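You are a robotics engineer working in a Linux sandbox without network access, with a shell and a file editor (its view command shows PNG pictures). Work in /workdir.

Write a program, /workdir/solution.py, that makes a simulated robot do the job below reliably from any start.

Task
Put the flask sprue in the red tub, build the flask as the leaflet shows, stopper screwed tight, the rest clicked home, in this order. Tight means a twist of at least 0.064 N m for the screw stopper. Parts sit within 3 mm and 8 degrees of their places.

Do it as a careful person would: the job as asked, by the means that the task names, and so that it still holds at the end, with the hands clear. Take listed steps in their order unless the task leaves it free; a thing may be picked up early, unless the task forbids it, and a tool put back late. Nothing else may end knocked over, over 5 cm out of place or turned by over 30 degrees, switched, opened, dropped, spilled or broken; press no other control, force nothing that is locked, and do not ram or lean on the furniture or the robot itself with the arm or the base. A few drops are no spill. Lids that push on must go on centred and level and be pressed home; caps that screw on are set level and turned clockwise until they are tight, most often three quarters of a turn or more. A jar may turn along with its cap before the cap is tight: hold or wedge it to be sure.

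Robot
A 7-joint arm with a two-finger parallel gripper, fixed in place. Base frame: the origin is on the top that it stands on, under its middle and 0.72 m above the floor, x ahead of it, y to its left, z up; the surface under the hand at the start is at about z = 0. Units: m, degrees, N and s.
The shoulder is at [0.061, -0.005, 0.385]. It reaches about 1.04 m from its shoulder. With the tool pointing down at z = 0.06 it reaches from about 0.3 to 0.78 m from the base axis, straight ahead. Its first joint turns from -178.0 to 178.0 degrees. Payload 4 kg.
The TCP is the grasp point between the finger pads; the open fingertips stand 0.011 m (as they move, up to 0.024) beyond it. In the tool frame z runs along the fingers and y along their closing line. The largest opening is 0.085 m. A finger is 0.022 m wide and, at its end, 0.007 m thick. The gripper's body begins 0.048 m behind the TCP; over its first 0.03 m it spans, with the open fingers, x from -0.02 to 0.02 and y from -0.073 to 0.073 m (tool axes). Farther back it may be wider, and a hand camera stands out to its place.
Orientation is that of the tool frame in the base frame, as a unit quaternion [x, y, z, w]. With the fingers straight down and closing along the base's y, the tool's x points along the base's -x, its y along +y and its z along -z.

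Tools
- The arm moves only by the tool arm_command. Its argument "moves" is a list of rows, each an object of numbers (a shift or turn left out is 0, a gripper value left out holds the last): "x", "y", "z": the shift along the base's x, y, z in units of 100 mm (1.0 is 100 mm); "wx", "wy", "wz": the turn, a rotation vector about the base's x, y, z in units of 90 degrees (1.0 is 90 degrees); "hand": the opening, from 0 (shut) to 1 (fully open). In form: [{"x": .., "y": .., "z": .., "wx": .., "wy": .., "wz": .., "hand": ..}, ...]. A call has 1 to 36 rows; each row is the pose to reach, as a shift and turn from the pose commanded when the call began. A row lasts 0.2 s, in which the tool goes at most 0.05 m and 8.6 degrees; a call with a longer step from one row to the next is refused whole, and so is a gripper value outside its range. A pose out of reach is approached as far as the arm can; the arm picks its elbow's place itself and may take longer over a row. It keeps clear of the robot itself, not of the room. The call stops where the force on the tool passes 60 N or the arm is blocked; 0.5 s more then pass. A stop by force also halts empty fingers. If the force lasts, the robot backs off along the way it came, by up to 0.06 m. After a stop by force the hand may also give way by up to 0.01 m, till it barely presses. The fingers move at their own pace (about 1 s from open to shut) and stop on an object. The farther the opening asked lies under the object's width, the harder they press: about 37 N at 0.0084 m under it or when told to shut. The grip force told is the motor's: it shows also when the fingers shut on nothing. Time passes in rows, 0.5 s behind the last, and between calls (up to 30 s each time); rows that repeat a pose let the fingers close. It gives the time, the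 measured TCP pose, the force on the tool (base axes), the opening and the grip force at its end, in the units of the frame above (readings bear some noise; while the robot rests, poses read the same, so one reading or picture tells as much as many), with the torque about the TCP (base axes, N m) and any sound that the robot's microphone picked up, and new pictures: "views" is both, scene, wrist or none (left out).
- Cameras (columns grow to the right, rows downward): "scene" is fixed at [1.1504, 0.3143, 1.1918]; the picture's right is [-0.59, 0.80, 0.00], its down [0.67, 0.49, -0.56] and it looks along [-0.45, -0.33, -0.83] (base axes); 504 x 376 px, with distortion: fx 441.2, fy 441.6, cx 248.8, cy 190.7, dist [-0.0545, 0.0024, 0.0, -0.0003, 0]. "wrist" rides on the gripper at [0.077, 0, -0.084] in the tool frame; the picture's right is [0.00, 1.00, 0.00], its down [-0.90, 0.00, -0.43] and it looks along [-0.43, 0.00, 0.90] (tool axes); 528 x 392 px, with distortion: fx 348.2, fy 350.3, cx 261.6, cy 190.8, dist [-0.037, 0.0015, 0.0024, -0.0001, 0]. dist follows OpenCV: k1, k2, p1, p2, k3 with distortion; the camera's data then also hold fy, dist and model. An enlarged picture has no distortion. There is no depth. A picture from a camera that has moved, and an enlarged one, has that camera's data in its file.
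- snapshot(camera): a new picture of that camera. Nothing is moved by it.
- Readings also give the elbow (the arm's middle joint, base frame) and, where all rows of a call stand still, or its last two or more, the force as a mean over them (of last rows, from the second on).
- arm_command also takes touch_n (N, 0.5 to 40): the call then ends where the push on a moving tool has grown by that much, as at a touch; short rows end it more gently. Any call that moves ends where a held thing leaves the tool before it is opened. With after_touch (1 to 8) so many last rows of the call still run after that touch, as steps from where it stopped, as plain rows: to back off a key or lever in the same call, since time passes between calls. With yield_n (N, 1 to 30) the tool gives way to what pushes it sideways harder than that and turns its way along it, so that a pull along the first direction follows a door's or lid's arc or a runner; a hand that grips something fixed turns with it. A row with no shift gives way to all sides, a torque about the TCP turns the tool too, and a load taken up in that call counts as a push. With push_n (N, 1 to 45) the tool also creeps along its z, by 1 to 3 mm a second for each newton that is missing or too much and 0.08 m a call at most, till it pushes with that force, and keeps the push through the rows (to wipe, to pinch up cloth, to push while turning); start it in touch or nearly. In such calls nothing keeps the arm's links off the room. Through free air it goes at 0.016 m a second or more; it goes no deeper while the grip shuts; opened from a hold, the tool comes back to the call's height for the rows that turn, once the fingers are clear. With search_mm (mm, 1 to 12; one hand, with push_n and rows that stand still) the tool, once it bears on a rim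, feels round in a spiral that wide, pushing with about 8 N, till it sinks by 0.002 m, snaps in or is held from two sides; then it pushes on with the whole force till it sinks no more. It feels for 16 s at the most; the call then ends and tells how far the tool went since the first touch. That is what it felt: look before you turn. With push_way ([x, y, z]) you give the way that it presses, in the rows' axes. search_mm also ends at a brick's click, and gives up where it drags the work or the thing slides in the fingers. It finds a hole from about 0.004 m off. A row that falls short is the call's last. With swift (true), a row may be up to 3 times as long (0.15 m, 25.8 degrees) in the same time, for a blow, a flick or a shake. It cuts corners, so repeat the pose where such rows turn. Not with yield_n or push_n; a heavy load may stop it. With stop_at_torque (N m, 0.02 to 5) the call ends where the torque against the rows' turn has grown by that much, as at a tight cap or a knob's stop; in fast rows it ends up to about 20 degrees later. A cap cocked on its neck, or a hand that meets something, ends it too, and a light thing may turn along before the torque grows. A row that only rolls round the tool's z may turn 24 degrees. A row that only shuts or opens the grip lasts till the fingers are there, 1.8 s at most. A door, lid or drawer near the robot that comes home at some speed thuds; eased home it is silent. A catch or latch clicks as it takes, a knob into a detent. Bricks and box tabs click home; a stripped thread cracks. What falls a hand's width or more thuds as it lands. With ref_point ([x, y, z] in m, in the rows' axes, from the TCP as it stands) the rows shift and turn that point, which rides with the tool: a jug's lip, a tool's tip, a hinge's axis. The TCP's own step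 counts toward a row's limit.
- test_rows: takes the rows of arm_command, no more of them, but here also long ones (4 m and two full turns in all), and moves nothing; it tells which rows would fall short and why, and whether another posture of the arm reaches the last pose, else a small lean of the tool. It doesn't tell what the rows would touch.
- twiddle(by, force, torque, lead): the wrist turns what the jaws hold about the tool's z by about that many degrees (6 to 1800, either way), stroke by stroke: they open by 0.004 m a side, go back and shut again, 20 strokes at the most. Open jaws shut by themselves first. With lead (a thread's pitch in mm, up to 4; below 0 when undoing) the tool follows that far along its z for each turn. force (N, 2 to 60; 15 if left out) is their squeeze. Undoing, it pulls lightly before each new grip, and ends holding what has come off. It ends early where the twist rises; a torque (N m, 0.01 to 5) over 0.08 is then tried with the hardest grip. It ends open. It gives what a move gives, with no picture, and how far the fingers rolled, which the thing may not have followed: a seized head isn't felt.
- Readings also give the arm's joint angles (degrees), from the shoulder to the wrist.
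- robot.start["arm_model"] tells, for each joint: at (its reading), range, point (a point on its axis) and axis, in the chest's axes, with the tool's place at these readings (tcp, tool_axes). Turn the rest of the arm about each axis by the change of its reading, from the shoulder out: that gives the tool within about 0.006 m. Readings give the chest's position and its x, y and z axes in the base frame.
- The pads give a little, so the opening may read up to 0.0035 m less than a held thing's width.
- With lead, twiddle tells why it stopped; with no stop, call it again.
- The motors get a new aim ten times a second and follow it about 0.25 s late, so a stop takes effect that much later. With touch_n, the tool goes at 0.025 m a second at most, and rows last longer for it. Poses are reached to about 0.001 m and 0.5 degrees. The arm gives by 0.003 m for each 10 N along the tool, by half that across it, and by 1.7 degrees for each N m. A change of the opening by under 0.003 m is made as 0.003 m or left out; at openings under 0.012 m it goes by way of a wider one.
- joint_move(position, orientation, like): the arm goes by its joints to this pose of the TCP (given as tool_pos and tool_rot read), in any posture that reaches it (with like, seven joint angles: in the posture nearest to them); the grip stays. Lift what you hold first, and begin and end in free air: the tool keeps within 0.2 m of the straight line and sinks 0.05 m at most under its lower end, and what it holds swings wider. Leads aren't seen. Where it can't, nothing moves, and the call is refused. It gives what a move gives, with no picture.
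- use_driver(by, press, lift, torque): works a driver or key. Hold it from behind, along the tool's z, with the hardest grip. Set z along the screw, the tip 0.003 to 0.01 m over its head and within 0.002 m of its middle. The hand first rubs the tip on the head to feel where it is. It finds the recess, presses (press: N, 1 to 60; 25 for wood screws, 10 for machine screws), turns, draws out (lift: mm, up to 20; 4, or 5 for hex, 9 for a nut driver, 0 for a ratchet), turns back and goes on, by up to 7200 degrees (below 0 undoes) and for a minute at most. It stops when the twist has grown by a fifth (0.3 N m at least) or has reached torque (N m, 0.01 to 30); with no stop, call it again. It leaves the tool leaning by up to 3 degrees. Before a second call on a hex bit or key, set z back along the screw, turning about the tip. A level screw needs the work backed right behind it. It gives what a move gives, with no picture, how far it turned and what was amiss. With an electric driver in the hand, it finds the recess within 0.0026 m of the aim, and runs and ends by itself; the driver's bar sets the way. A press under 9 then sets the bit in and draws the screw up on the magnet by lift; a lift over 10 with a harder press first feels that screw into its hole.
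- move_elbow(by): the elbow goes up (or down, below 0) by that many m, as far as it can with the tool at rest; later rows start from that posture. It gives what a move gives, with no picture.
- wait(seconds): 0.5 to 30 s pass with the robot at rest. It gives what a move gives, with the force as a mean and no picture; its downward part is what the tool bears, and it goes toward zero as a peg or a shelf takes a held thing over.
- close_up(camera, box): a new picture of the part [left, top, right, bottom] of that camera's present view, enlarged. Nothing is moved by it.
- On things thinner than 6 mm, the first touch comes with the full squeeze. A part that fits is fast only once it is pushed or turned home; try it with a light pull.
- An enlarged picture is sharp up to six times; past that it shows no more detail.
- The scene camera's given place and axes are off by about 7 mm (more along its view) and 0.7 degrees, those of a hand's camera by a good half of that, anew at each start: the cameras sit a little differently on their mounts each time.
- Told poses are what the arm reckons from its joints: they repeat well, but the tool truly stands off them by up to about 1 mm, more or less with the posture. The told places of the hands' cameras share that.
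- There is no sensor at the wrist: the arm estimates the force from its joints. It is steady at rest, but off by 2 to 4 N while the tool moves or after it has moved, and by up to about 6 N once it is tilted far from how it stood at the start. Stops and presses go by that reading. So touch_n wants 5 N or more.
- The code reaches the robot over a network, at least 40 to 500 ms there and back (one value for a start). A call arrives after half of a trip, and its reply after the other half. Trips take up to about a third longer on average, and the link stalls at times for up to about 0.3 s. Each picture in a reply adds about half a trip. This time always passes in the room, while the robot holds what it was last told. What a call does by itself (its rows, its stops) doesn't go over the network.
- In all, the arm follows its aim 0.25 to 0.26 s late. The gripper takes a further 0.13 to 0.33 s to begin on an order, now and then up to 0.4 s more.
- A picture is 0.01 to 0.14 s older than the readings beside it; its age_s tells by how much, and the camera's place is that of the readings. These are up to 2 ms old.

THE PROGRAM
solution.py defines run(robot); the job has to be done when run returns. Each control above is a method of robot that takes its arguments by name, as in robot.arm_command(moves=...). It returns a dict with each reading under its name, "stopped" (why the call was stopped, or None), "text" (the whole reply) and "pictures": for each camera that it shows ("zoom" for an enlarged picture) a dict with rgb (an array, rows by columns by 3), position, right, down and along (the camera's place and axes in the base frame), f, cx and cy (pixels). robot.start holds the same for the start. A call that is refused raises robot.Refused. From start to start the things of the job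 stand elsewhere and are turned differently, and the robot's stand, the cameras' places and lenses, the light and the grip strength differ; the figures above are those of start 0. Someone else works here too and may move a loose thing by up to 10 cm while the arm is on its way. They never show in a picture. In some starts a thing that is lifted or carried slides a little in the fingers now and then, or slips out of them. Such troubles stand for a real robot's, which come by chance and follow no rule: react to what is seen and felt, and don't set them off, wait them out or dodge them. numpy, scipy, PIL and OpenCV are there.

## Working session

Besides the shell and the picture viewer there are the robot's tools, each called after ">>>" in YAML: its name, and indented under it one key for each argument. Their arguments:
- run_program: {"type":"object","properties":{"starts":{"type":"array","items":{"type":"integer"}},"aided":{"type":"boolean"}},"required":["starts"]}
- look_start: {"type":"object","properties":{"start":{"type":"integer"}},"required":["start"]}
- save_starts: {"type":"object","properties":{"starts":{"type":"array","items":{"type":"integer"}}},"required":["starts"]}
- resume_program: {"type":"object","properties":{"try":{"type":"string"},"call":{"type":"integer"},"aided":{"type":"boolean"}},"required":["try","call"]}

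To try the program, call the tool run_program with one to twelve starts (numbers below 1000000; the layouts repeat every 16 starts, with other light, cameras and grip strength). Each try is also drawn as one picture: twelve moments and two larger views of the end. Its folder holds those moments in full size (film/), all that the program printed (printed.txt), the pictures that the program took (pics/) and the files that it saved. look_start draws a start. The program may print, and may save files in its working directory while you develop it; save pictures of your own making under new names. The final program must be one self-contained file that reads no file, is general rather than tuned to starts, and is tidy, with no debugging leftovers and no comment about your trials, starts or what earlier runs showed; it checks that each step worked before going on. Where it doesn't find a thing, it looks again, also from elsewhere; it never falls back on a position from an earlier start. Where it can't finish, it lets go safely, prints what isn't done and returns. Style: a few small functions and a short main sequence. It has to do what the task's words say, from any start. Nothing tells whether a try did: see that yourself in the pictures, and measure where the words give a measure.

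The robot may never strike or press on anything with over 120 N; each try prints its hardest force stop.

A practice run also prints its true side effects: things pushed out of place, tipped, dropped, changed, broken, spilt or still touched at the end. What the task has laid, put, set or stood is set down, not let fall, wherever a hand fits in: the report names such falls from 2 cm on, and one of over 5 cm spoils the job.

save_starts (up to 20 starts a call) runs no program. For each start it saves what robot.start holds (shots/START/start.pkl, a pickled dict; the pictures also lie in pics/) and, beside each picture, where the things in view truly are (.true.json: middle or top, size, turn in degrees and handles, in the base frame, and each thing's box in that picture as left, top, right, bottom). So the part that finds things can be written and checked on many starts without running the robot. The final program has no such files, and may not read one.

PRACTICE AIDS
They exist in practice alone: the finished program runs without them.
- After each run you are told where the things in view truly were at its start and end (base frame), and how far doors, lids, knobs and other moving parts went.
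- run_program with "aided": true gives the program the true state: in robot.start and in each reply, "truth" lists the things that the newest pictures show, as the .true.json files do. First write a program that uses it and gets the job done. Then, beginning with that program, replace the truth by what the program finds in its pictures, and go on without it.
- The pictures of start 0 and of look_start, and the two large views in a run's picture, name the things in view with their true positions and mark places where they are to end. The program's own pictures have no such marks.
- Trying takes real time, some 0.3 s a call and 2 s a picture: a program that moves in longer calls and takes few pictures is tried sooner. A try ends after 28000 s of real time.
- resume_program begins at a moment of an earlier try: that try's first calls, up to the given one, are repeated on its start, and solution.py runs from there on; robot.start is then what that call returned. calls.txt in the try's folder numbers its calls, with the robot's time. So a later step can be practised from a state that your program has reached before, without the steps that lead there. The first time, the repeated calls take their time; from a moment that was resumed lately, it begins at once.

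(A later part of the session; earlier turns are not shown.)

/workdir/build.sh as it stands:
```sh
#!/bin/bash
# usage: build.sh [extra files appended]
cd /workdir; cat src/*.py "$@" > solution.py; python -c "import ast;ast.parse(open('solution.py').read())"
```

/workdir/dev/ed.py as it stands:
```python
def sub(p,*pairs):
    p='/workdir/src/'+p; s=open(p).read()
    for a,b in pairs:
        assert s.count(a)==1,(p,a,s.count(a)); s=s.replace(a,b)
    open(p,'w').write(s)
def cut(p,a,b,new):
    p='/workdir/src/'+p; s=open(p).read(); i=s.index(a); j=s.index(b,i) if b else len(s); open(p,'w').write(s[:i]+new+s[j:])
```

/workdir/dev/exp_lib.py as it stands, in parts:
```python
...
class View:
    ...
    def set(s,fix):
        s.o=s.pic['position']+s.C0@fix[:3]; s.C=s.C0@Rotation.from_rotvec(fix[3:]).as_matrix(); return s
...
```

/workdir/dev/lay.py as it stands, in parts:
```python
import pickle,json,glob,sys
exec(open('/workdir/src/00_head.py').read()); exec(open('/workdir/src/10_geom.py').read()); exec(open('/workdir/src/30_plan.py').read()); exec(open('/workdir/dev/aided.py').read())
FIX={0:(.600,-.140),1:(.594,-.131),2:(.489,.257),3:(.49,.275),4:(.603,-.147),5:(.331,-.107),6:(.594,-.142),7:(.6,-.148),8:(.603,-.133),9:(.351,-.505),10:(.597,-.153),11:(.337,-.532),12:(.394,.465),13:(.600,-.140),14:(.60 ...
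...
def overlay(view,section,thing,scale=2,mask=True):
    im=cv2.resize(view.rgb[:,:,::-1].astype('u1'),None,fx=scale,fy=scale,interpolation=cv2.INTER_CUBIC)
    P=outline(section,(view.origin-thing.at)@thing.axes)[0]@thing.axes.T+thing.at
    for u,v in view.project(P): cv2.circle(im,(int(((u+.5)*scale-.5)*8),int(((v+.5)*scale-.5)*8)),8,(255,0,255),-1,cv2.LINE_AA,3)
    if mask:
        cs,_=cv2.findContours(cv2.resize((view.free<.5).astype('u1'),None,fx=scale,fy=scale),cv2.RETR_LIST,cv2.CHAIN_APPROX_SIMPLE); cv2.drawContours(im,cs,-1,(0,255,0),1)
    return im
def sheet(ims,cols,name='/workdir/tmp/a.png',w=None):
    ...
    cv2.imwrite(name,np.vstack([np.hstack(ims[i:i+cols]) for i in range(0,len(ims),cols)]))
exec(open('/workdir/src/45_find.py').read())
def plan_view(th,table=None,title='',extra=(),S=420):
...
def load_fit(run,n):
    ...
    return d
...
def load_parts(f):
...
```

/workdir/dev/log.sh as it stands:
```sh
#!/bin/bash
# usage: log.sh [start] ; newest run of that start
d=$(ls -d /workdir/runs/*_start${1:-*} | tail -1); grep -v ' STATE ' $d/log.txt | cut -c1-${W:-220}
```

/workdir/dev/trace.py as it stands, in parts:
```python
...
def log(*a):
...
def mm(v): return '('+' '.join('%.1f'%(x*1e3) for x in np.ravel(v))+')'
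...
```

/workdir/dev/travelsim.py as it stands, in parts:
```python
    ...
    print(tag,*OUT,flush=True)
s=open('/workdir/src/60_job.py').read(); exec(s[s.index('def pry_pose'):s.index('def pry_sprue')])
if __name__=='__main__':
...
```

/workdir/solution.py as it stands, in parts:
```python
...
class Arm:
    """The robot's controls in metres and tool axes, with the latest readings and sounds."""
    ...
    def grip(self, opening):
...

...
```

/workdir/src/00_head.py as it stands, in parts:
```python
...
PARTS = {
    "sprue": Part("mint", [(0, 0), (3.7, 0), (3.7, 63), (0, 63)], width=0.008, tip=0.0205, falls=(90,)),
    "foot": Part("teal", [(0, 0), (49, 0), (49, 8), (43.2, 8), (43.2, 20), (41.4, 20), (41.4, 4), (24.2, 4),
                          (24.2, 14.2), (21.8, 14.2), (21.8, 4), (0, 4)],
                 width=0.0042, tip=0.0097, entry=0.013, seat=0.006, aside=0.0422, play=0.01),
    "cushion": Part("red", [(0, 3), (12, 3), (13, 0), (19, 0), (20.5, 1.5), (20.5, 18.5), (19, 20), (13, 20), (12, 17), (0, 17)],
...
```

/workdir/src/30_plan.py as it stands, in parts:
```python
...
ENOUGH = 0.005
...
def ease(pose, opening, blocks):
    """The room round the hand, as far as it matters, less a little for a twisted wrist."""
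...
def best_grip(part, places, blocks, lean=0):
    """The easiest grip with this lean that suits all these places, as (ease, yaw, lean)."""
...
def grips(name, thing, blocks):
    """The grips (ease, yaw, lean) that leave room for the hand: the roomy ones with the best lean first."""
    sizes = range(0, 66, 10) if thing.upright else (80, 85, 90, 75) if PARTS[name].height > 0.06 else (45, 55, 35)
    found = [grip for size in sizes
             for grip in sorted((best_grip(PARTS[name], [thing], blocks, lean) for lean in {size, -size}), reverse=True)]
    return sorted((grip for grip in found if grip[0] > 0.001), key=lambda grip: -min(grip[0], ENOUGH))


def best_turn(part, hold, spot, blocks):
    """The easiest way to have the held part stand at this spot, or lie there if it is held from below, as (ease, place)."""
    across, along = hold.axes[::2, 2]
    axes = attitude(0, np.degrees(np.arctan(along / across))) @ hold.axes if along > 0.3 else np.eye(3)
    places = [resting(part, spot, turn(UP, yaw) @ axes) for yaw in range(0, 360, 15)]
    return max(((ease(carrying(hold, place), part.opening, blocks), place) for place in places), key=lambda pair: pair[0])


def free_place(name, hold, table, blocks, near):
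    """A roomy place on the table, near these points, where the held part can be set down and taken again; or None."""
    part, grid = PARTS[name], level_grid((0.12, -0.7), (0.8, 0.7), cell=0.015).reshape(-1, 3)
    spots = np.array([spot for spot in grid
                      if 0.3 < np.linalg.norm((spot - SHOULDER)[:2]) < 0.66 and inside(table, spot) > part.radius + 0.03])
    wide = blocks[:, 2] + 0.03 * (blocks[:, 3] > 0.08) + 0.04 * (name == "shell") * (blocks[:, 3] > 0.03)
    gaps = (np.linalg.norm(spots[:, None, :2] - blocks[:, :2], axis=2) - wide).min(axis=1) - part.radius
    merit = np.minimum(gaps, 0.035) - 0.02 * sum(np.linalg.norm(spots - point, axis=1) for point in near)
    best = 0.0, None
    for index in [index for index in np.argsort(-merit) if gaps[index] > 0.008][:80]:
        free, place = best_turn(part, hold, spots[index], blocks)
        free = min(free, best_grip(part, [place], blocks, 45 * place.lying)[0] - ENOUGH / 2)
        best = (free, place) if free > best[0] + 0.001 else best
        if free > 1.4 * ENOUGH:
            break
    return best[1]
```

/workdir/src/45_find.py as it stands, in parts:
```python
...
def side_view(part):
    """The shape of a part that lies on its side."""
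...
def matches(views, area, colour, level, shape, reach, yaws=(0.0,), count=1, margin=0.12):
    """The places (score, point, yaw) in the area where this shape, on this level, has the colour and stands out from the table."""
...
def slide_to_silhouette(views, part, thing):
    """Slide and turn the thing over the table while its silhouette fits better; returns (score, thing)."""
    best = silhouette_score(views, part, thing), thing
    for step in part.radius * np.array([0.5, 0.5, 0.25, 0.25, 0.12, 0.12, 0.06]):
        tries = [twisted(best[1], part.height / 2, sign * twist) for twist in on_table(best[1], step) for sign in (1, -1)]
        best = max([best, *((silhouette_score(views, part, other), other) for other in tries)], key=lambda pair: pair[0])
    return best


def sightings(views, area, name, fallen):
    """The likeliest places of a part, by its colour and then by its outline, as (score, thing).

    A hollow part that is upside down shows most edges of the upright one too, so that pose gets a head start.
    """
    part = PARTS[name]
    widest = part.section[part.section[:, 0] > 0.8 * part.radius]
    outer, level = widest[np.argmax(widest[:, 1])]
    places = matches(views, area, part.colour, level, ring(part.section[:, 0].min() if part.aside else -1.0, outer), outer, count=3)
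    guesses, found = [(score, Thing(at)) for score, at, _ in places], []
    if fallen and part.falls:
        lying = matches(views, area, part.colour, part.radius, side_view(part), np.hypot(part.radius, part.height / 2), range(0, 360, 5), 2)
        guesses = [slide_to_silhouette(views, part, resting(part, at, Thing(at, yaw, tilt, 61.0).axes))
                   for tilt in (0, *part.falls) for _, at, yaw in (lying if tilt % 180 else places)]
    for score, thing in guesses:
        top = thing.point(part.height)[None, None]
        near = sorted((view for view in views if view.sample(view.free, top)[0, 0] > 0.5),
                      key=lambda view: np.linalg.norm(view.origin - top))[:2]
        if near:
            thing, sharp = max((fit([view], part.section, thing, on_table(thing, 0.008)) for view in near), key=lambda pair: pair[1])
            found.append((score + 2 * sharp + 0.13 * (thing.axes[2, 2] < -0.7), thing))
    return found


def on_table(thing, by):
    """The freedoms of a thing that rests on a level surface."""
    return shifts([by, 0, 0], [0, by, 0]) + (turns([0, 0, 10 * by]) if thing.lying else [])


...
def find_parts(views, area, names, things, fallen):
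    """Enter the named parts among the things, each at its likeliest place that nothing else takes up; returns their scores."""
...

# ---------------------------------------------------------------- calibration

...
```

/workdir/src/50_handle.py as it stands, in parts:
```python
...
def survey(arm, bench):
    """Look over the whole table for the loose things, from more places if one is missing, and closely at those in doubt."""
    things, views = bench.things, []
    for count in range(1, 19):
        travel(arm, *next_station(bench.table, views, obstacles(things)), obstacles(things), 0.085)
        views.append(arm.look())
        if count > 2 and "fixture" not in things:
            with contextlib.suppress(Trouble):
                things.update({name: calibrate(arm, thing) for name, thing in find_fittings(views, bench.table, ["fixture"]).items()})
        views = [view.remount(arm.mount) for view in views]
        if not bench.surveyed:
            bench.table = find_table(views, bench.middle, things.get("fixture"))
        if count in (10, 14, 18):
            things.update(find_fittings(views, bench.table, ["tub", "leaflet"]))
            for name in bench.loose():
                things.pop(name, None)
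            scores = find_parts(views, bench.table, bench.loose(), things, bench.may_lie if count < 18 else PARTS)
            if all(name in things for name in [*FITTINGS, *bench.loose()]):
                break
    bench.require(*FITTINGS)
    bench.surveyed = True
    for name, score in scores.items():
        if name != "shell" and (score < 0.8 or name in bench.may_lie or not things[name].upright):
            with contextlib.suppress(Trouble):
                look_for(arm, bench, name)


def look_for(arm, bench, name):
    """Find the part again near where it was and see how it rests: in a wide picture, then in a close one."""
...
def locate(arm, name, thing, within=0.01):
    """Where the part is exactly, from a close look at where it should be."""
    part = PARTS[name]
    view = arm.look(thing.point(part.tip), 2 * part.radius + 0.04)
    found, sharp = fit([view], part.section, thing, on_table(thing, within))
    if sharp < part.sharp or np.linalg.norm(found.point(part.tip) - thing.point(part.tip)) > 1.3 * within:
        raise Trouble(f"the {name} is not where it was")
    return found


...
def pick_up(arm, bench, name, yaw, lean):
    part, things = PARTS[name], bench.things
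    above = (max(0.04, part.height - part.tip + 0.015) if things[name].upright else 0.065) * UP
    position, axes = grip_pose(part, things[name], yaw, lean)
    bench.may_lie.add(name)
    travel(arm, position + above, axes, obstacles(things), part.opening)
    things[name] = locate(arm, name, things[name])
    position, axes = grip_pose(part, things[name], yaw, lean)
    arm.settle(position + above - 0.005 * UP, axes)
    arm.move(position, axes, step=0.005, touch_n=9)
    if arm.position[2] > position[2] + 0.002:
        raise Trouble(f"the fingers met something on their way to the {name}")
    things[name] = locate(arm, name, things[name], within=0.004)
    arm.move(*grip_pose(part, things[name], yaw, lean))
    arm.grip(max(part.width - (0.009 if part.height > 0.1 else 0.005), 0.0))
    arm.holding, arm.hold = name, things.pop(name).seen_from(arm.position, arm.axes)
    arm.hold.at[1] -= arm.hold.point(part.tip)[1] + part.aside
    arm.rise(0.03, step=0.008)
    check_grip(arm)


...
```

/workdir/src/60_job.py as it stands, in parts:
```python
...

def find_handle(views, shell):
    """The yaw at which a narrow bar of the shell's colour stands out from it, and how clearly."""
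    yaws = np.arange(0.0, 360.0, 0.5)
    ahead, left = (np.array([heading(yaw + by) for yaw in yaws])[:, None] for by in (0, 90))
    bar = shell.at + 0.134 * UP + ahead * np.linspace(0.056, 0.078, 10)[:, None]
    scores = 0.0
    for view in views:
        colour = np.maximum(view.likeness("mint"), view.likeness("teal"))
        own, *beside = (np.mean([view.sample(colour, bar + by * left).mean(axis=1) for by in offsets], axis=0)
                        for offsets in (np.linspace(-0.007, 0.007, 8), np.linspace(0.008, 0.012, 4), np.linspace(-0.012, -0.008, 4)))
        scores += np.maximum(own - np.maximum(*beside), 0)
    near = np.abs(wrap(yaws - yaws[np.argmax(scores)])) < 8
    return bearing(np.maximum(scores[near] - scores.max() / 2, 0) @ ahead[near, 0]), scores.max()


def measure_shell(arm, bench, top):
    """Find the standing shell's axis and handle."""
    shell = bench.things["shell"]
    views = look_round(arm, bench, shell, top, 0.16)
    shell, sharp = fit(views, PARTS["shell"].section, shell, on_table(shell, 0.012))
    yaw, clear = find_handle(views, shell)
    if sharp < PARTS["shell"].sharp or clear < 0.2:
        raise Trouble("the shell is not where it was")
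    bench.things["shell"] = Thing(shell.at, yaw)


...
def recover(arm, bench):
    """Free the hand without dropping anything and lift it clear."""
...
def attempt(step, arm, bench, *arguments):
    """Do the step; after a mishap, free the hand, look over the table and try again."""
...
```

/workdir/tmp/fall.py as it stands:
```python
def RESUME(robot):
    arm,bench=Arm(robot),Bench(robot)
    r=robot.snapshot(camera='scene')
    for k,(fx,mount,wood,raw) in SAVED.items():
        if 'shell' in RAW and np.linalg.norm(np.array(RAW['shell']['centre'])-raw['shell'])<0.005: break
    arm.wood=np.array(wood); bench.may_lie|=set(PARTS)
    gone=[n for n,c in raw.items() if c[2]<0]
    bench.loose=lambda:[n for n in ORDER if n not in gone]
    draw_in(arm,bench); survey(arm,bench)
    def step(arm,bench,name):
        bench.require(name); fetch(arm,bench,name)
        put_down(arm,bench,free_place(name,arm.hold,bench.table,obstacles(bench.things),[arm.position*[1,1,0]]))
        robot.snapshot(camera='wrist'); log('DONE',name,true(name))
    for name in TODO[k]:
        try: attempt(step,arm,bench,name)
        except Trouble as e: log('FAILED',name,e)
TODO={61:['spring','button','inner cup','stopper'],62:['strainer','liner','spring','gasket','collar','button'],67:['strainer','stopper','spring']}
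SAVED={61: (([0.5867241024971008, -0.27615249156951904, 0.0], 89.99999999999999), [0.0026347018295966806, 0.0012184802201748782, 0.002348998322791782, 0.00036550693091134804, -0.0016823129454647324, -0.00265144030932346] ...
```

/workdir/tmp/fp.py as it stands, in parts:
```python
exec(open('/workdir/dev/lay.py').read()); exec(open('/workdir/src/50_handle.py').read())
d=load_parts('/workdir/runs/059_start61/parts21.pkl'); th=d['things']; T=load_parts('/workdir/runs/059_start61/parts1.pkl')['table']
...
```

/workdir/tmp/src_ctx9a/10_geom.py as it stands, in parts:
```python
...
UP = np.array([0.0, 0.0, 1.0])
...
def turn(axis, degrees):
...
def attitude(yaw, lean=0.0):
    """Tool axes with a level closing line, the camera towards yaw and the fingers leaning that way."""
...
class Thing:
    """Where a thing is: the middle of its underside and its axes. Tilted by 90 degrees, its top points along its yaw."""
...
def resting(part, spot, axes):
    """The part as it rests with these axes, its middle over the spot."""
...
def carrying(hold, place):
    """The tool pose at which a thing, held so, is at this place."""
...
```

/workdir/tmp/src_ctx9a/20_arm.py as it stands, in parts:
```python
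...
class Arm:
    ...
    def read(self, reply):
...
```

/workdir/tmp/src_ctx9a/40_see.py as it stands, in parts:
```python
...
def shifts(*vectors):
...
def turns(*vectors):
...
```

View /workdir/tmp/a.png

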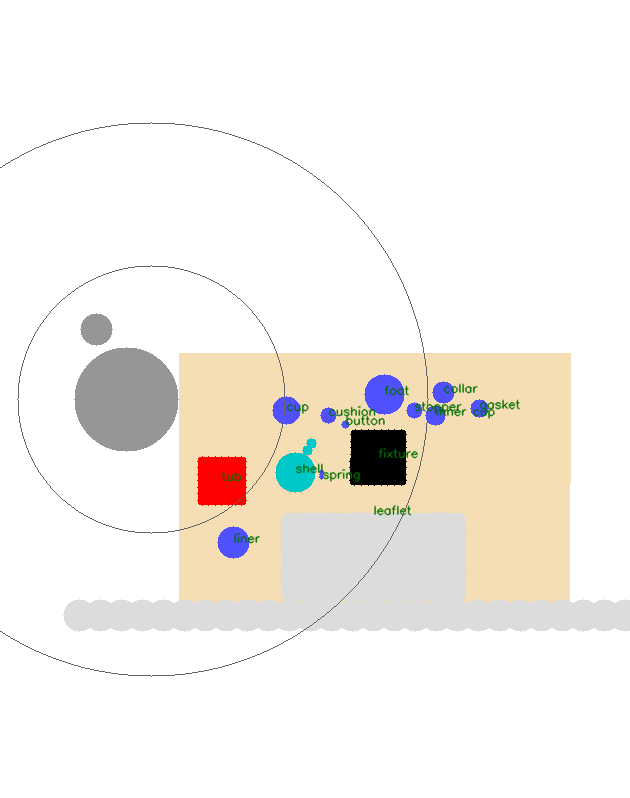

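```bash
cd /workdir && python - <<'E'
exec(open('dev/ed.py').read())
cut('30_plan.py',"def best_turn(","def free_place(",'''def best_turn(part, hold, spot, blocks):
    """The easiest way to have the held part stand at this spot, as (ease, place).

    A part that is held from below can only be laid down, such that the hand can take it again from its other end.
    """
    def free(place):
        again = max(best_grip(part, [place], blocks, lean)[0] for lean in (45, -45)) if place.lying else 1.0
        return min(ease(carrying(hold, place), part.opening, blocks), again), place

    across, along = hold.axes[::2, 2]
    axes = attitude(0, np.degrees(np.arctan(along / across))) @ hold.axes if along > 0.3 else np.eye(3)
    return max((free(resting(part, spot, turn(UP, yaw) @ axes)) for yaw in range(0, 360, 15)), key=lambda pair: pair[0])


''')
sub('30_plan.py',("        free = min(free, best_grip(part, [place], blocks, 45 * place.lying)[0] - ENOUGH / 2)\n","        if place.upright:\n            free = min(free, best_grip(part, [place], blocks)[0] - ENOUGH / 2)\n"))
sub('50_handle.py',("""        if name != "shell" and (score < 0.8 or name in bench.may_lie or not things[name].upright):
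""","""        if name == "shell" and things[name].upright:
            things[name] = Thing(things[name].at, find_handle(views, things[name])[0])
        elif name != "shell" and (score < 0.8 or name in bench.may_lie or not things[name].upright):
"""))
s=open('src/60_job.py').read(); a=s.index('def find_handle'); b=s.index('def measure_shell'); f=s[a:b]
open('src/60_job.py','w').write(s[:a]+s[b:])
sub('45_find.py',("# ---------------------------------------------------------------- calibration",f+"# ---------------------------------------------------------------- calibration"))
E
time python tmp/fp.py | cut -c1-200
python - <<'E'
exec(open('/workdir/dev/lay.py').read())
for f in ['059_start61/parts1.pkl','053_start1013/parts1.pkl','053_start1011/parts1.pkl']+[p[14:] for p in glob.glob('/workdir/runs/04[69]*/parts1.pkl')]:
    try: d=load_parts('/workdir/runs/'+f)
    except Exception as e: continue
    t=d['true'].get('shell')
    if t and t.upright and len(d['views'])>8:
        th=dict(d['things']); find_parts(d['views'],d['table'],['shell'],th,['shell']); print(f,np.round(find_handle(d['views'],th['shell']),2),round(t.yaw),(th['shell'].at-t.at).round(4))
E
```

```text
button [(np.float64(0.0066), 135, 45), (np.float64(0.01), 315, -35), (np.float64(0.0086), 135, 35), (np.float64(0.0016), 330, -45)]
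   [135, 45] open table: put 0.0146 [0.408 0.302 0.011] 0.0 again (np.float64(0.012885612942276536), np.float64(-15.999999999999984), np.int64(45)) <__main__.Thing object at 0x7f3f8ad617f0>
   [315, -35] open table: put 0.0162 [0.398 0.292 0.011] 0.0 again (np.float64(0.014520178094879856), np.float64(-15.99999999999998), np.int64(45)) <__main__.Thing object at 0x7f3f8ad618d0>
   [135, 35] open table: put -0.0097 [0.408 0.3   0.011] 0.0 again (-1.0, np.float64(-15.999999999999984), np.int64(45)) None
inner cup [(np.float64(0.0023), 15, 45), (np.float64(0.0017), 15, 35)]
   [15, 45] open table: put 0.0174 [0.414 0.304 0.025] 0.0 again (np.float64(0.016024376952879765), np.float64(104.00000000000001), np.int64(45)) <__main__.Thing object at 0x7f3f8ad619b0>
   [15, 35] open table: put -0.0033 [0.415 0.3   0.025] 0.0 again (-1.0, np.float64(104.00000000000001), np.int64(45)) None
shell [(np.float64(0.018), 270, 0), (np.float64(0.018), 270, -10), (np.float64(0.018), 270, 10), (np.float64(0.018), 270, -20), (np.float64(0.0178), 270, 20), (np.float64(0.018), 270, -30), (np.float6
   [270, 0] open table: put 0.018 [0.4 0.3 0. ] 1.0 again (np.float64(0.017964236656250025), 270, np.int64(0)) None
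   [270, -10] open table: put 0.018 [0.4 0.3 0. ] 1.0 again (np.float64(0.017964236656250025), 270, np.int64(0)) None
   [270, 10] open table: put 0.0179 [0.4 0.3 0. ] 1.0 again (np.float64(0.017964236656250025), 270, np.int64(0)) None
059_start61/parts1.pkl [166.38   2.39] 165 [ 0.0021  0.0023 -0.0005]
046_start45/parts1.pkl [162.94   0.64] 165 [-0.0019 -0.0016 -0.0005]
049_start45/parts1.pkl [164.8   2. ] 165 [-0.0009  0.0001 -0.0005]
046_start38/parts1.pkl [151.64   1.16] 153 [ 0.0002  0.0003 -0.0005]
046_start35/parts1.pkl [166.26   0.74] 165 [ 0.0007  0.     -0.0005]
049_start1037/parts1.pkl [165.19   2.97] 165 [ 0.0014 -0.0004 -0.0005]
046_start43/parts1.pkl [115.85   1.34] 114 [ 0.0036 -0.0018 -0.0005]
real	0m4.489s
user	0m4.537s
sys	0m0.108s
```

```bash
cd /workdir && python - <<'E'
s=open('tmp/fall.py').read()
s=s.replace("bench.may_lie|=set(PARTS)","bench.may_lie|=set(TODO[k])|{'stopper','spring'}")
s=s.replace("""        try: attempt(step,arm,bench,name)
        except Trouble as e: log('FAILED',name,e)""","""        for i in range(2):
            try:
                if i: look_for(arm,bench,name)
                step(arm,bench,name); break
            except (Trouble,KeyError) as e: log('FAILED',name,e); recover(arm,bench)""")
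s=s.replace("61:['spring','button','inner cup','stopper']","61:['button','inner cup']")
open('tmp/fall.py','w').write(s)
E
./build.sh dev/trace.py tmp/fall.py
```

```text
(no output)
```

>>> resume_program:
  try: "055_start61"
  call: 704
  aided: true

```text
start 61: the program ran to its end; ended at 1459 s after 220 calls; force stops 0; side effects: fl strainer on the floor; picture: runs/060_start61/film.png
truly, at the start (base frame, m): flask sprue middle [0.402, -0.177, 0.216], turned 165.0 degrees; red tub top [0.231, -0.195, 0.004], turned 180.0 degrees; flask foot middle [0.594, 0.056, 0.01], turned 74.0 degrees; liner cushion middle [0.466, -0.024, 0.01], turned 95.0 degrees; steel liner middle [0.905, -0.34, 0.085], turned 174.0 degrees; rubber collar middle [0.771, -0.139, 0.005], turned -66.0 degrees; tea strainer middle [0.943, -0.014, 0.019], turned 125.0 degrees; stopper spring middle [0.172, -0.03, 0.01], turned 23.0 degrees; inner cup middle [0.303, 0.047, 0.015], turned -159.0 degrees; small flask shell middle [0.385, -0.173, 0.098], turned 165.0 degrees; neck gasket middle [0.524, -0.219, 0.004], turned 52.0 degrees; screw stopper middle [0.691, -0.058, 0.013], turned -33.0 degrees; pouring button middle [0.545, -0.057, 0.008], turned -121.0 degrees; flask cup middle [0.362, -0.041, 0.026], turned -175.0 degrees
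truly, at the end (base frame, m): flask sprue middle [0.402, -0.177, 0.216], turned 165.0 degrees; red tub top [0.231, -0.195, 0.004], turned 180.0 degrees; flask foot middle [0.614, 0.01, 0.01], turned -153.0 degrees; liner cushion middle [0.483, -0.039, 0.01], turned -92.0 degrees; steel liner middle [0.255, -0.341, 0.085], turned 87.0 degrees; rubber collar middle [0.755, 0.016, 0.005], turned 21.0 degrees; inner cup middle [0.434, 0.05, 0.015], turned -18.0 degrees; small flask shell middle [0.385, -0.173, 0.098], turned 165.0 degrees; neck gasket middle [0.842, -0.022, 0.004], turned 62.0 degrees; pouring button middle [0.497, 0.049, 0.011], turned -121.0 degrees; flask cup middle [0.381, -0.027, 0.026], turned 141.0 degrees; red tub middle [0.231, -0.195, 0.023], turned 180.0 degrees; leaflet middle [0.588, -0.375, 0.133], turned -178.0 degrees
```

>>> resume_program:
  try: "055_start67"
  call: 695
  aided: true

```text
start 67: the program ran to its end; ended at 1288 s after 159 calls; force stops 0; side effects: fl cup on the floor; picture: runs/061_start67/film.png
truly, at the start (base frame, m): flask sprue middle [0.315, 0.23, 0.216], turned 165.0 degrees; red tub top [0.122, 0.333, 0.004], turned -172.0 degrees; flask foot middle [0.889, 0.233, 0.01], turned -28.0 degrees; liner cushion middle [0.612, 0.166, 0.01], turned -38.0 degrees; steel liner middle [0.665, 0.277, 0.085], turned 26.0 degrees; rubber collar middle [0.761, 0.139, 0.005], turned 116.0 degrees; tea strainer middle [0.752, 0.385, 0.019], turned -53.0 degrees; inner cup middle [0.424, 0.472, 0.015], turned 139.0 degrees; small flask shell middle [0.298, 0.235, 0.098], turned 165.0 degrees; neck gasket middle [0.2, 0.507, 0.004], turned 56.0 degrees; screw stopper middle [0.091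, 0.483, 0.013], turned 146.0 degrees; pouring button middle [0.41, 0.163, 0.008], turned -16.0 degrees; flask cup middle [0.269, 0.387, 0.026], turned 94.0 degrees; leaflet middle [0.453, 0.011, 0.133], turned -178.0 degrees
truly, at the end (base frame, m): flask sprue middle [0.315, 0.23, 0.216], turned 165.0 degrees; flask foot middle [0.62, 0.402, 0.01], turned -12.0 degrees; liner cushion middle [0.622, 0.229, 0.01], turned 168.0 degrees; steel liner middle [0.269, 0.415, 0.085], turned 43.0 degrees; rubber collar middle [0.832, 0.274, 0.005], turned -152.0 degrees; tea strainer middle [0.486, 0.353, 0.017], turned 64.0 degrees; stopper spring middle [0.417, 0.478, 0.007], turned 8.0 degrees; inner cup middle [0.392, 0.444, 0.015], turned 149.0 degrees; small flask shell middle [0.298, 0.235, 0.098], turned 165.0 degrees; neck gasket middle [0.716, 0.369, 0.004], turned -176.0 degrees; screw stopper middle [0.495, 0.455, 0.013], turned 52.0 degrees; pouring button middle [0.514, 0.356, 0.008], turned -57.0 degrees; flask cup middle [0.482, 0.525, -0.694], turned 131.0 degrees; red tub middle [0.122, 0.333, 0.023], turned -172.0 degrees
```

```bash
cd /workdir; for s in 61 67; do W=150 dev/log.sh $s | grep -v -E 'fit#|let_go| touch$|found#|look_for|survey|recover|  locate' | head -50; done
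```

```text
 38 1146    calibrated (601.4 -138.5 0.0)y3 -> (600.1 -140.0 0.0)y-0 -0.2 (2.9 0.6 2.3 -1.8 -2.9 -1.2)
 86 1237    find_handle [, , , ] (403.5 -175.3 0.0)y61 -> [165.9, 2.423] |   TRUE(401.9 -177.5 0.5) y165.0 t0
 91 1243 stage button
 91 1243 pick_up button 135 45
120 1301    put_down (488.1 54.0 11.0)y-30t90.0 -> None | (495.4 50.8 0.0)y61  TRUE(495.0 51.0 11.0) y-120.0 t90
120 1301 pick_up button 300 0
139 1325    put_down (495.0 50.0 0.0)y60 -> None | (497.4 48.9 0.0)y61  TRUE(497.0 49.0 11.0) y-121.0 t90
140 1325 DONE button TRUE(497.0 49.0 11.0) y-121.0 t90
140 1325 stage inner cup
140 1325 pick_up inner cup 15 45
157 1355    ~SLIDE inner cup arm_command by(tool) (1.6 1.6 0.6) by(base) (-1.6 -0.7 -1.5) tilt 180 90 z59 w49.2 sq17
159 1360    ~SLIDE inner cup arm_command by(tool) (-0.2 -3.0 -0.8) by(base) (3.0 -0.4 0.7) tilt 90 90 z25 w64.4 sq0
165 1367    put_down (705.0 35.0 25.0)y90t90.0 -> None | (706.6 65.1 25.0)y-90t90.0  TRUE(707.0 50.0 25.0) y0.0 t90
165 1367 stage inner cup
165 1367 pick_up inner cup -61 55
192 1414    put_down (435.0 50.0 0.0)y15 -> None | (433.8 50.2 30.0)y119t180.0  TRUE(434.0 50.0 15.0) y-18.0 t180
192 1414 stage inner cup
192 1414 pick_up inner cup 15 -45
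201 1430 !! TROUBLE in locate : the inner cup is not where it was w64.0 sq0
201 1430 FAILED inner cup the inner cup is not where it was
209 1440 stage inner cup
209 1440 pick_up inner cup 15 -45
218 1456 !! TROUBLE in locate : the inner cup is not where it was w64.0 sq0
218 1456 FAILED inner cup the inner cup is not where it was
220 1459 END
 45 1103    calibrated (493.0 260.3 0.0)y3 -> (499.8 259.6 0.0)y0 0.2 (3.1 -2.7 -3.1 1.7 -0.2 4.7)
 92 1192    find_handle [, , , ] (314.1 228.5 0.0)y61 -> [163.8, 1.834] |   TRUE(314.9 230.5 0.5) y165.0 t0
 92 1192 stage strainer
 92 1192 !! TROUBLE in stage : the hand cannot get at the strainer w85.3 sq0
 92 1192 FAILED strainer the hand cannot get at the strainer
 99 1199 stage strainer
 99 1199 !! TROUBLE in stage : the hand cannot get at the strainer w85.3 sq0
 99 1199 FAILED strainer the hand cannot get at the strainer
101 1203 stage stopper
101 1203 pick_up stopper 45 45
121 1238    ~SLIDE stopper arm_command by(tool) (34.5 1.1 -23.3) by(base) (-28.1 29.6 -8.1) tilt 180 0 z13 w56.0 sq0
127 1247    put_down (516.2 463.8 21.0)y-45t90.0 -> None | (496.8 482.8 0.0)y61  TRUE(497.0 484.0 0.5) y53.0 t0
127 1247 pick_up stopper 345 0
149 1276    put_down (495.0 455.0 0.0)y60 -> None | (494.9 454.8 0.0)y61  TRUE(495.0 455.0 0.5) y52.0 t0
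150 1276 DONE stopper TRUE(495.0 455.0 0.5) y52.0 t0
150 1276 stage spring
150 1276 !! TROUBLE in stage : the hand cannot get at the spring w85.3 sq0
150 1276 FAILED spring the hand cannot get at the spring
157 1284 stage spring
157 1284 !! TROUBLE in stage : the hand cannot get at the spring w85.3 sq0
157 1284 FAILED spring the hand cannot get at the spring
159 1288 END
```

```bash
cd /workdir && W=150 dev/log.sh 61 | grep -E 'fit#|found#' | awk '$1>115' | head -24; python - <<'E'
exec(open('/workdir/dev/lay.py').read())
import re
L=open('/workdir/runs/060_start61/log.txt').read()
ims=[]
for n,c in re.findall(r'found#(\d+) 1 views; (button|inner cup)',L)[-10:]:
    d=load_parts(f'/workdir/runs/060_start61/parts{n}.pkl'); v=d['views'][0]
    if v.picture['f']<500: continue
    S=sorted(sightings([v],d['table'],c,True),key=lambda p:-p[0]); print(n,c,[('%.2f'%s,round(t.axes[2,2]),round(t.yaw)) for s,t in S])
    ims.append(overlay(v,PARTS[c].section,S[0][1]))
k=re.findall(r'fit#(\d+)',L)[-1]; d=load_fit('060_start61',int(k)); ims.append(overlay(d['views'][0],PARTS[d['name']].section,d['after']))
sheet(ims,3)
E
```

```text
119 1301    found#10 1 views; button(495.4 51.3 0.0)y61s0.93
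120 1301    found#11 1 views; button(495.4 50.8 0.0)y61s0.79
123 1305       fit#3 button moved (-0.5 0.4 0.0) sharp 0.19
127 1309       fit#4 button moved (-1.9 0.1 0.0) sharp 0.19
138 1325    found#12 1 views; button(497.5 49.5 0.0)y61s0.92
139 1325    found#13 1 views; button(497.4 48.9 0.0)y61s0.81
145 1335       fit#5 inner cup moved (0.7 -0.3 0.0) sharp 0.26
149 1340       fit#6 inner cup moved (0.1 0.1 0.0) sharp 0.25
164 1367    found#14 1 views; inner cup(706.9 35.8 25.0)y91t90.0s1.59
165 1367    found#15 1 views; inner cup(706.6 65.1 25.0)y-90t90.0s1.39
169 1376       fit#7 inner cup moved (0.6 -1.1 0.0) sharp 0.38
173 1382       fit#8 inner cup moved (0.3 -0.4 0.0) sharp 0.21
191 1414    found#16 1 views; inner cup(434.3 50.4 30.0)y119t180.0s1.16
192 1414    found#17 1 views; inner cup(433.8 50.2 30.0)y119t180.0s1.41
197 1424       fit#9 inner cup moved (-0.4 -0.4 0.0) sharp 0.33
201 1430       fit#10 inner cup moved (-0.8 0.0 0.0) sharp 0.11
208 1440    found#18 1 views; inner cup(434.3 50.5 30.0)y119t180.0s1.14
209 1440    found#19 1 views; inner cup(433.9 50.3 30.0)y119t180.0s1.36
214 1451       fit#11 inner cup moved (-0.7 -0.3 0.0) sharp 0.33
218 1456       fit#12 inner cup moved (-1.5 -0.3 0.0) sharp 0.11
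11 button [('0.79', 1, 61), ('0.76', -1, 119), ('0.73', 0, -116)]
13 button [('0.81', 1, 61), ('0.77', -1, 119), ('0.66', 0, -122)]
15 inner cup [('1.39', 0, -90), ('0.89', -1, 119), ('0.89', -1, 119), ('0.77', 1, 61), ('0.76', 1, 61), ('0.70', -1, 119)]
17 inner cup [('1.41', -1, 119), ('0.62', 0, -167), ('0.61', -1, 119), ('0.61', -1, 119), ('0.51', 1, 61), ('0.49', 1, 61), ('0.44', 1, 61), ('0.34', 0, -48)]
19 inner cup [('1.36', -1, 119), ('0.62', -1, 119), ('0.62', -1, 119), ('0.62', 0, -165), ('0.52', 1, 61), ('0.52', 1, 61), ('0.49', 1, 61), ('0.35', 0, -48)]
```

View /workdir/tmp/a.png

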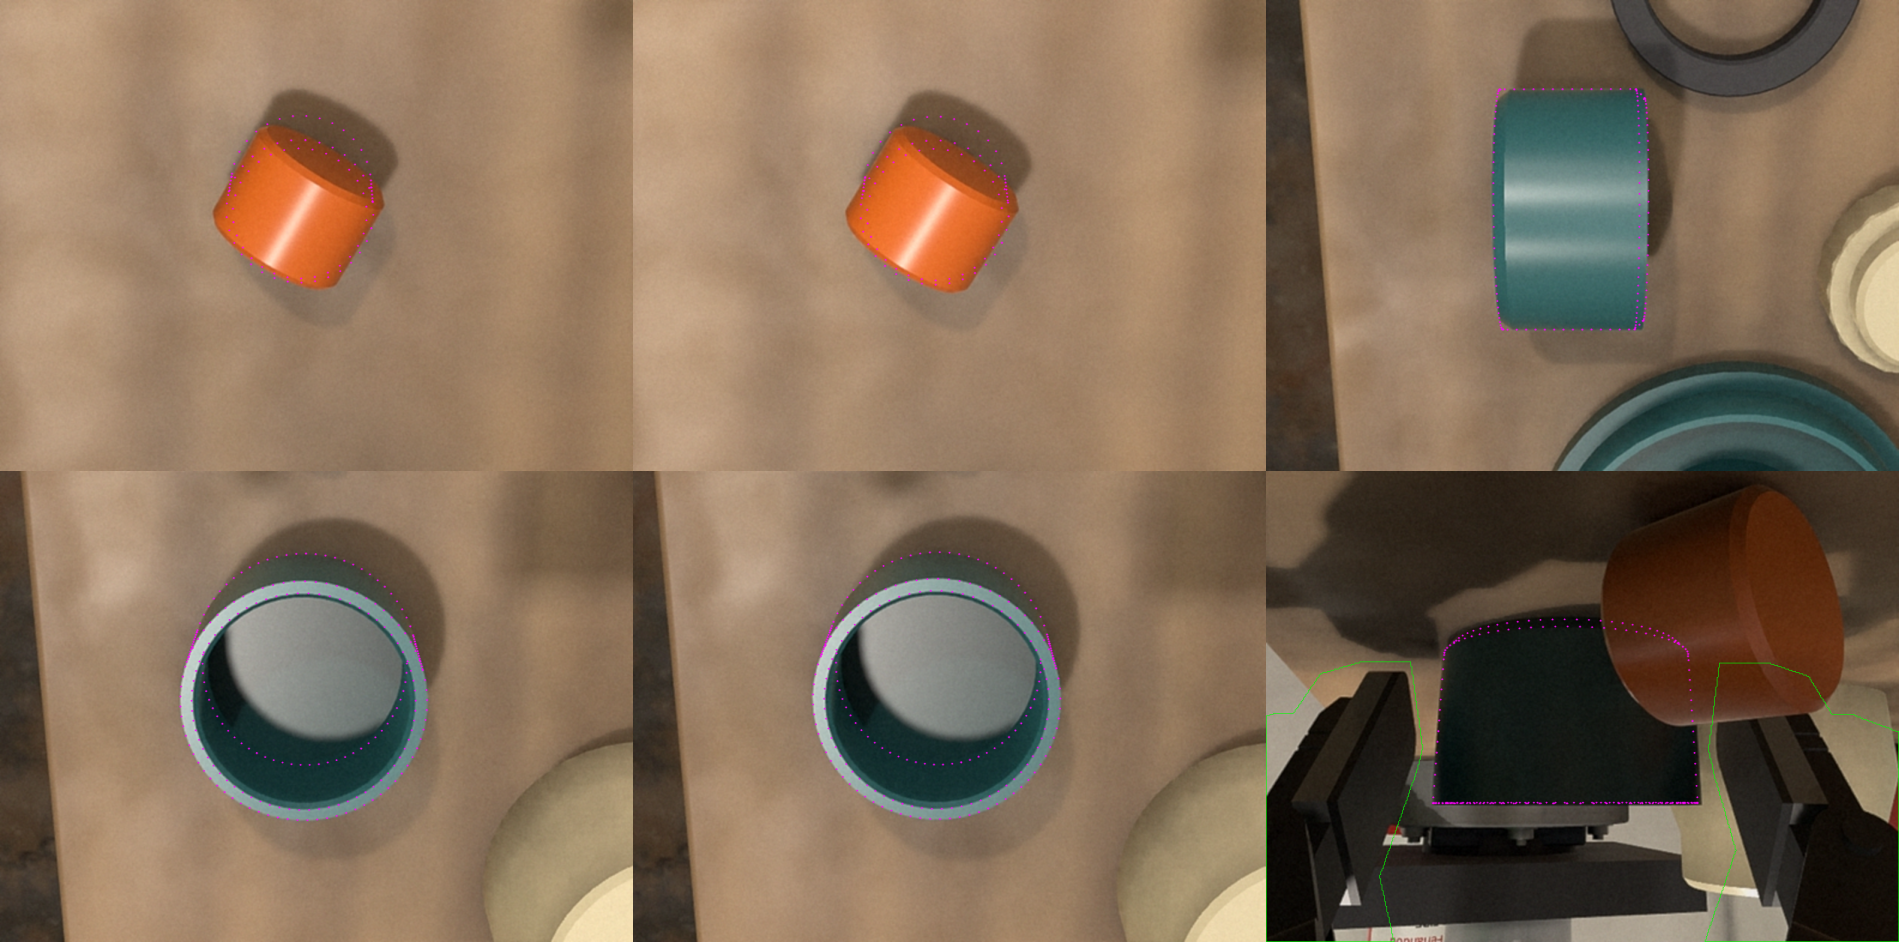

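```bash
cd /workdir && python - <<'E'
exec(open('dev/ed.py').read())
sub('45_find.py',
("""def on_table(thing, by):
    \"\"\"The freedoms of a thing that rests on a level surface.\"\"\"
    return shifts([by, 0, 0], [0, by, 0]) + (turns([0, 0, 10 * by]) if thing.lying else [])""",
"""def on_table(part, thing, by):
    \"\"\"The freedoms of a part that rests on a level surface.\"\"\"
    return shifts([by, 0, 0], [0, by, 0]) + (turns([0, 0, by / (0.01 + part.height / 2)]) if thing.lying else [])"""),
("on_table(best[1], step)","on_table(part, best[1], step)"),
("on_table(thing, 0.008)","on_table(part, thing, 0.008)"),
("""        lying = matches(views, area, part.colour, part.radius, side_view(part), np.hypot(part.radius, part.height / 2), range(0, 360, 5), 2)
""","""        lying = matches(views, area, part.colour, part.radius, side_view(part), np.hypot(part.radius, part.height / 2), range(0, 360, 5))
        lying = [(score, at, yaw + by) for score, at, yaw in lying for by in range(0, 360, 60 if part.height < 0.06 else 180)]
"""))
sub('50_handle.py',("on_table(thing, within)","on_table(part, thing, within)"),
("""    things[name] = locate(arm, name, things[name], within=0.004)
""","""    with contextlib.suppress(Trouble):
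        things[name] = locate(arm, name, things[name], within=0.004)
"""))
sub('60_job.py',("on_table(shell, 0.012)",'on_table(PARTS["shell"], shell, 0.012)'))
sub('30_plan.py',("else (45, 55, 35)","else (45, 55, 35, 90)"),
("A part that is held from below can only be laid down, such that the hand can take it again from its other end.",
 "A short part that is not held from above can only be laid down, such that the hand can take it again from its top."),
("""    axes = attitude(0, np.degrees(np.arctan(along / across))) @ hold.axes if along > 0.3 else np.eye(3)
""","""    axes = attitude(0, np.degrees(np.arctan(along / across))) @ hold.axes if along > -0.3 and part.height < 0.1 else np.eye(3)
"""))
E
cat > tmp/ce2.py <<'E'
exec(open('/workdir/dev/lay.py').read())
import re
L=open('/workdir/runs/060_start61/log.txt').read()
for n,c in re.findall(r'found#(\d+) 1 views; (button|inner cup)',L)[-10:-4]:
    d=load_parts(f'/workdir/runs/060_start61/parts{n}.pkl'); v=d['views'][0]
    S=sorted(sightings([v],d['table'],c,True),key=lambda p:-p[0]); print(n,c,[('%.2f'%s,round(t.axes[2,2]),round(t.yaw)) for s,t in S][:5])
E
python tmp/ce2.py; python tmp/ce.py | grep -E 't(0|81|90) ' | grep -v -E 'foot|gasket|collar'
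```

```text
10 button [('1.05', 0, 149), ('0.94', 0, -31), ('0.93', 1, 61), ('0.93', 0, 149), ('0.91', 0, -124)]
11 button [('1.26', 0, -30), ('1.13', 0, 147), ('1.02', 0, -37), ('0.99', 0, 158), ('0.79', 1, 61)]
12 button [('1.01', 0, 148), ('0.93', 0, -32), ('0.92', 1, 61), ('0.89', 0, -129), ('0.88', 0, -129)]
13 button [('1.24', 0, -31), ('1.13', 0, 147), ('1.10', 0, 150), ('0.81', 1, 61), ('0.77', -1, 119)]
14 inner cup [('1.69', 0, 90), ('1.65', 0, 91), ('1.65', 0, 90), ('1.65', 0, -90), ('1.60', 0, -90)]
15 inner cup [('1.71', 0, 90), ('1.66', 0, 90), ('1.60', 0, 90), ('1.44', 0, -90), ('1.41', 0, -90)]
67 button    t0   | U1.41/0.5 I1.21/2.0 L1.16/0.2 | U1.77/0.7 I1.47/0.5 L1.08/2.9 2s
61 cup       t0   | U1.40/0.8 L0.93/8.7 I0.89/7.4 | U1.58/0.5 I0.92/9.4 L0.87/3.9 4s
62 cup       t0   | U1.48/0.8 I1.05/7.5 L0.98/4.2 | U1.67/0.7 I1.06/8.0 L0.86/5.5 4s
62 cushion   t0   | L0.98/14.4 | 1s
62 inner cup t0   | U1.53/0.7 I1.52/1.0 L0.98/1.7 | U1.83/0.5 I1.66/0.7 L0.88/4.3 3s
67 inner cup t0   | U1.57/0.5 I1.55/0.6 L0.95/0.8 | U1.89/0.5 I1.69/0.4 L0.82/15.4 3s
61 liner     t0   | U1.02/0.6 L0.47/42.1 | U1.13/0.5 L0.42/49.6 2s
62 liner     t90  | L1.08/0.3 U0.45/40.3 | L1.12/0.6 U0.43/42.2 2s
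67 liner     t0   | U0.91/0.6 L0.41/43.5 | U1.02/0.5 L0.41/62.0 2s
61 spring    t90  | L1.03/1.0 U0.72/135.2 | L1.01/0.2 U0.51/2.0 2s
62 spring    t90  | L1.19/2.5 U0.85/42.6 | L1.21/2.5 U0.70/2.2 2s
67 spring    t90  | L1.05/3.8 U0.70/3.1 | L1.05/3.8 U0.69/2.4 2s
62 stopper   t0   | U1.31/0.5 I1.10/3.8 L0.76/3.4 | U1.44/0.4 I0.88/3.4 L0.64/13.4 3s
67 strainer  t81  | L1.29/1.2 U0.78/1.6 I0.77/4.1 | L1.53/1.5 U0.73/0.5 I0.69/4.1 3s
```

```bash
cd /workdir && cat > tmp/chaos.py <<'E'
CHAOS={'on':None,'n':0}
_sw=Arm.swing
def sw(self,goal):
    if CHAOS['on'] is None:
        k=int(abs(self.lens['f'])*1000)%12
        CHAOS['on']=[['sprue'],['sprue'],['sprue'],['sprue'],['spring'],['button'],['strainer'],['stopper'],['cushion'],[],[],[]][k]; log('CHAOS',CHAOS['on'])
    r=_sw(self,goal)
    if self.holding in CHAOS['on']:
        CHAOS['n']+=1
        if CHAOS['n']==3:
            CHAOS['on']=[]; a=self.asked; self.grip(self.opening+0.01); self.grip(a); log('CHAOS drop',self.holding,mm(self.position)); self.stopped='chaos'; return False
    return r
Arm.swing=sw
E
./build.sh; python -m pyflakes solution.py; ./build.sh dev/trace.py tmp/chaos.py; python -c "import ast;ast.parse(open('solution.py').read())"; cp -r src tmp/src_ctx9b
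```

```text
python3.13: No module named pyflakes
```

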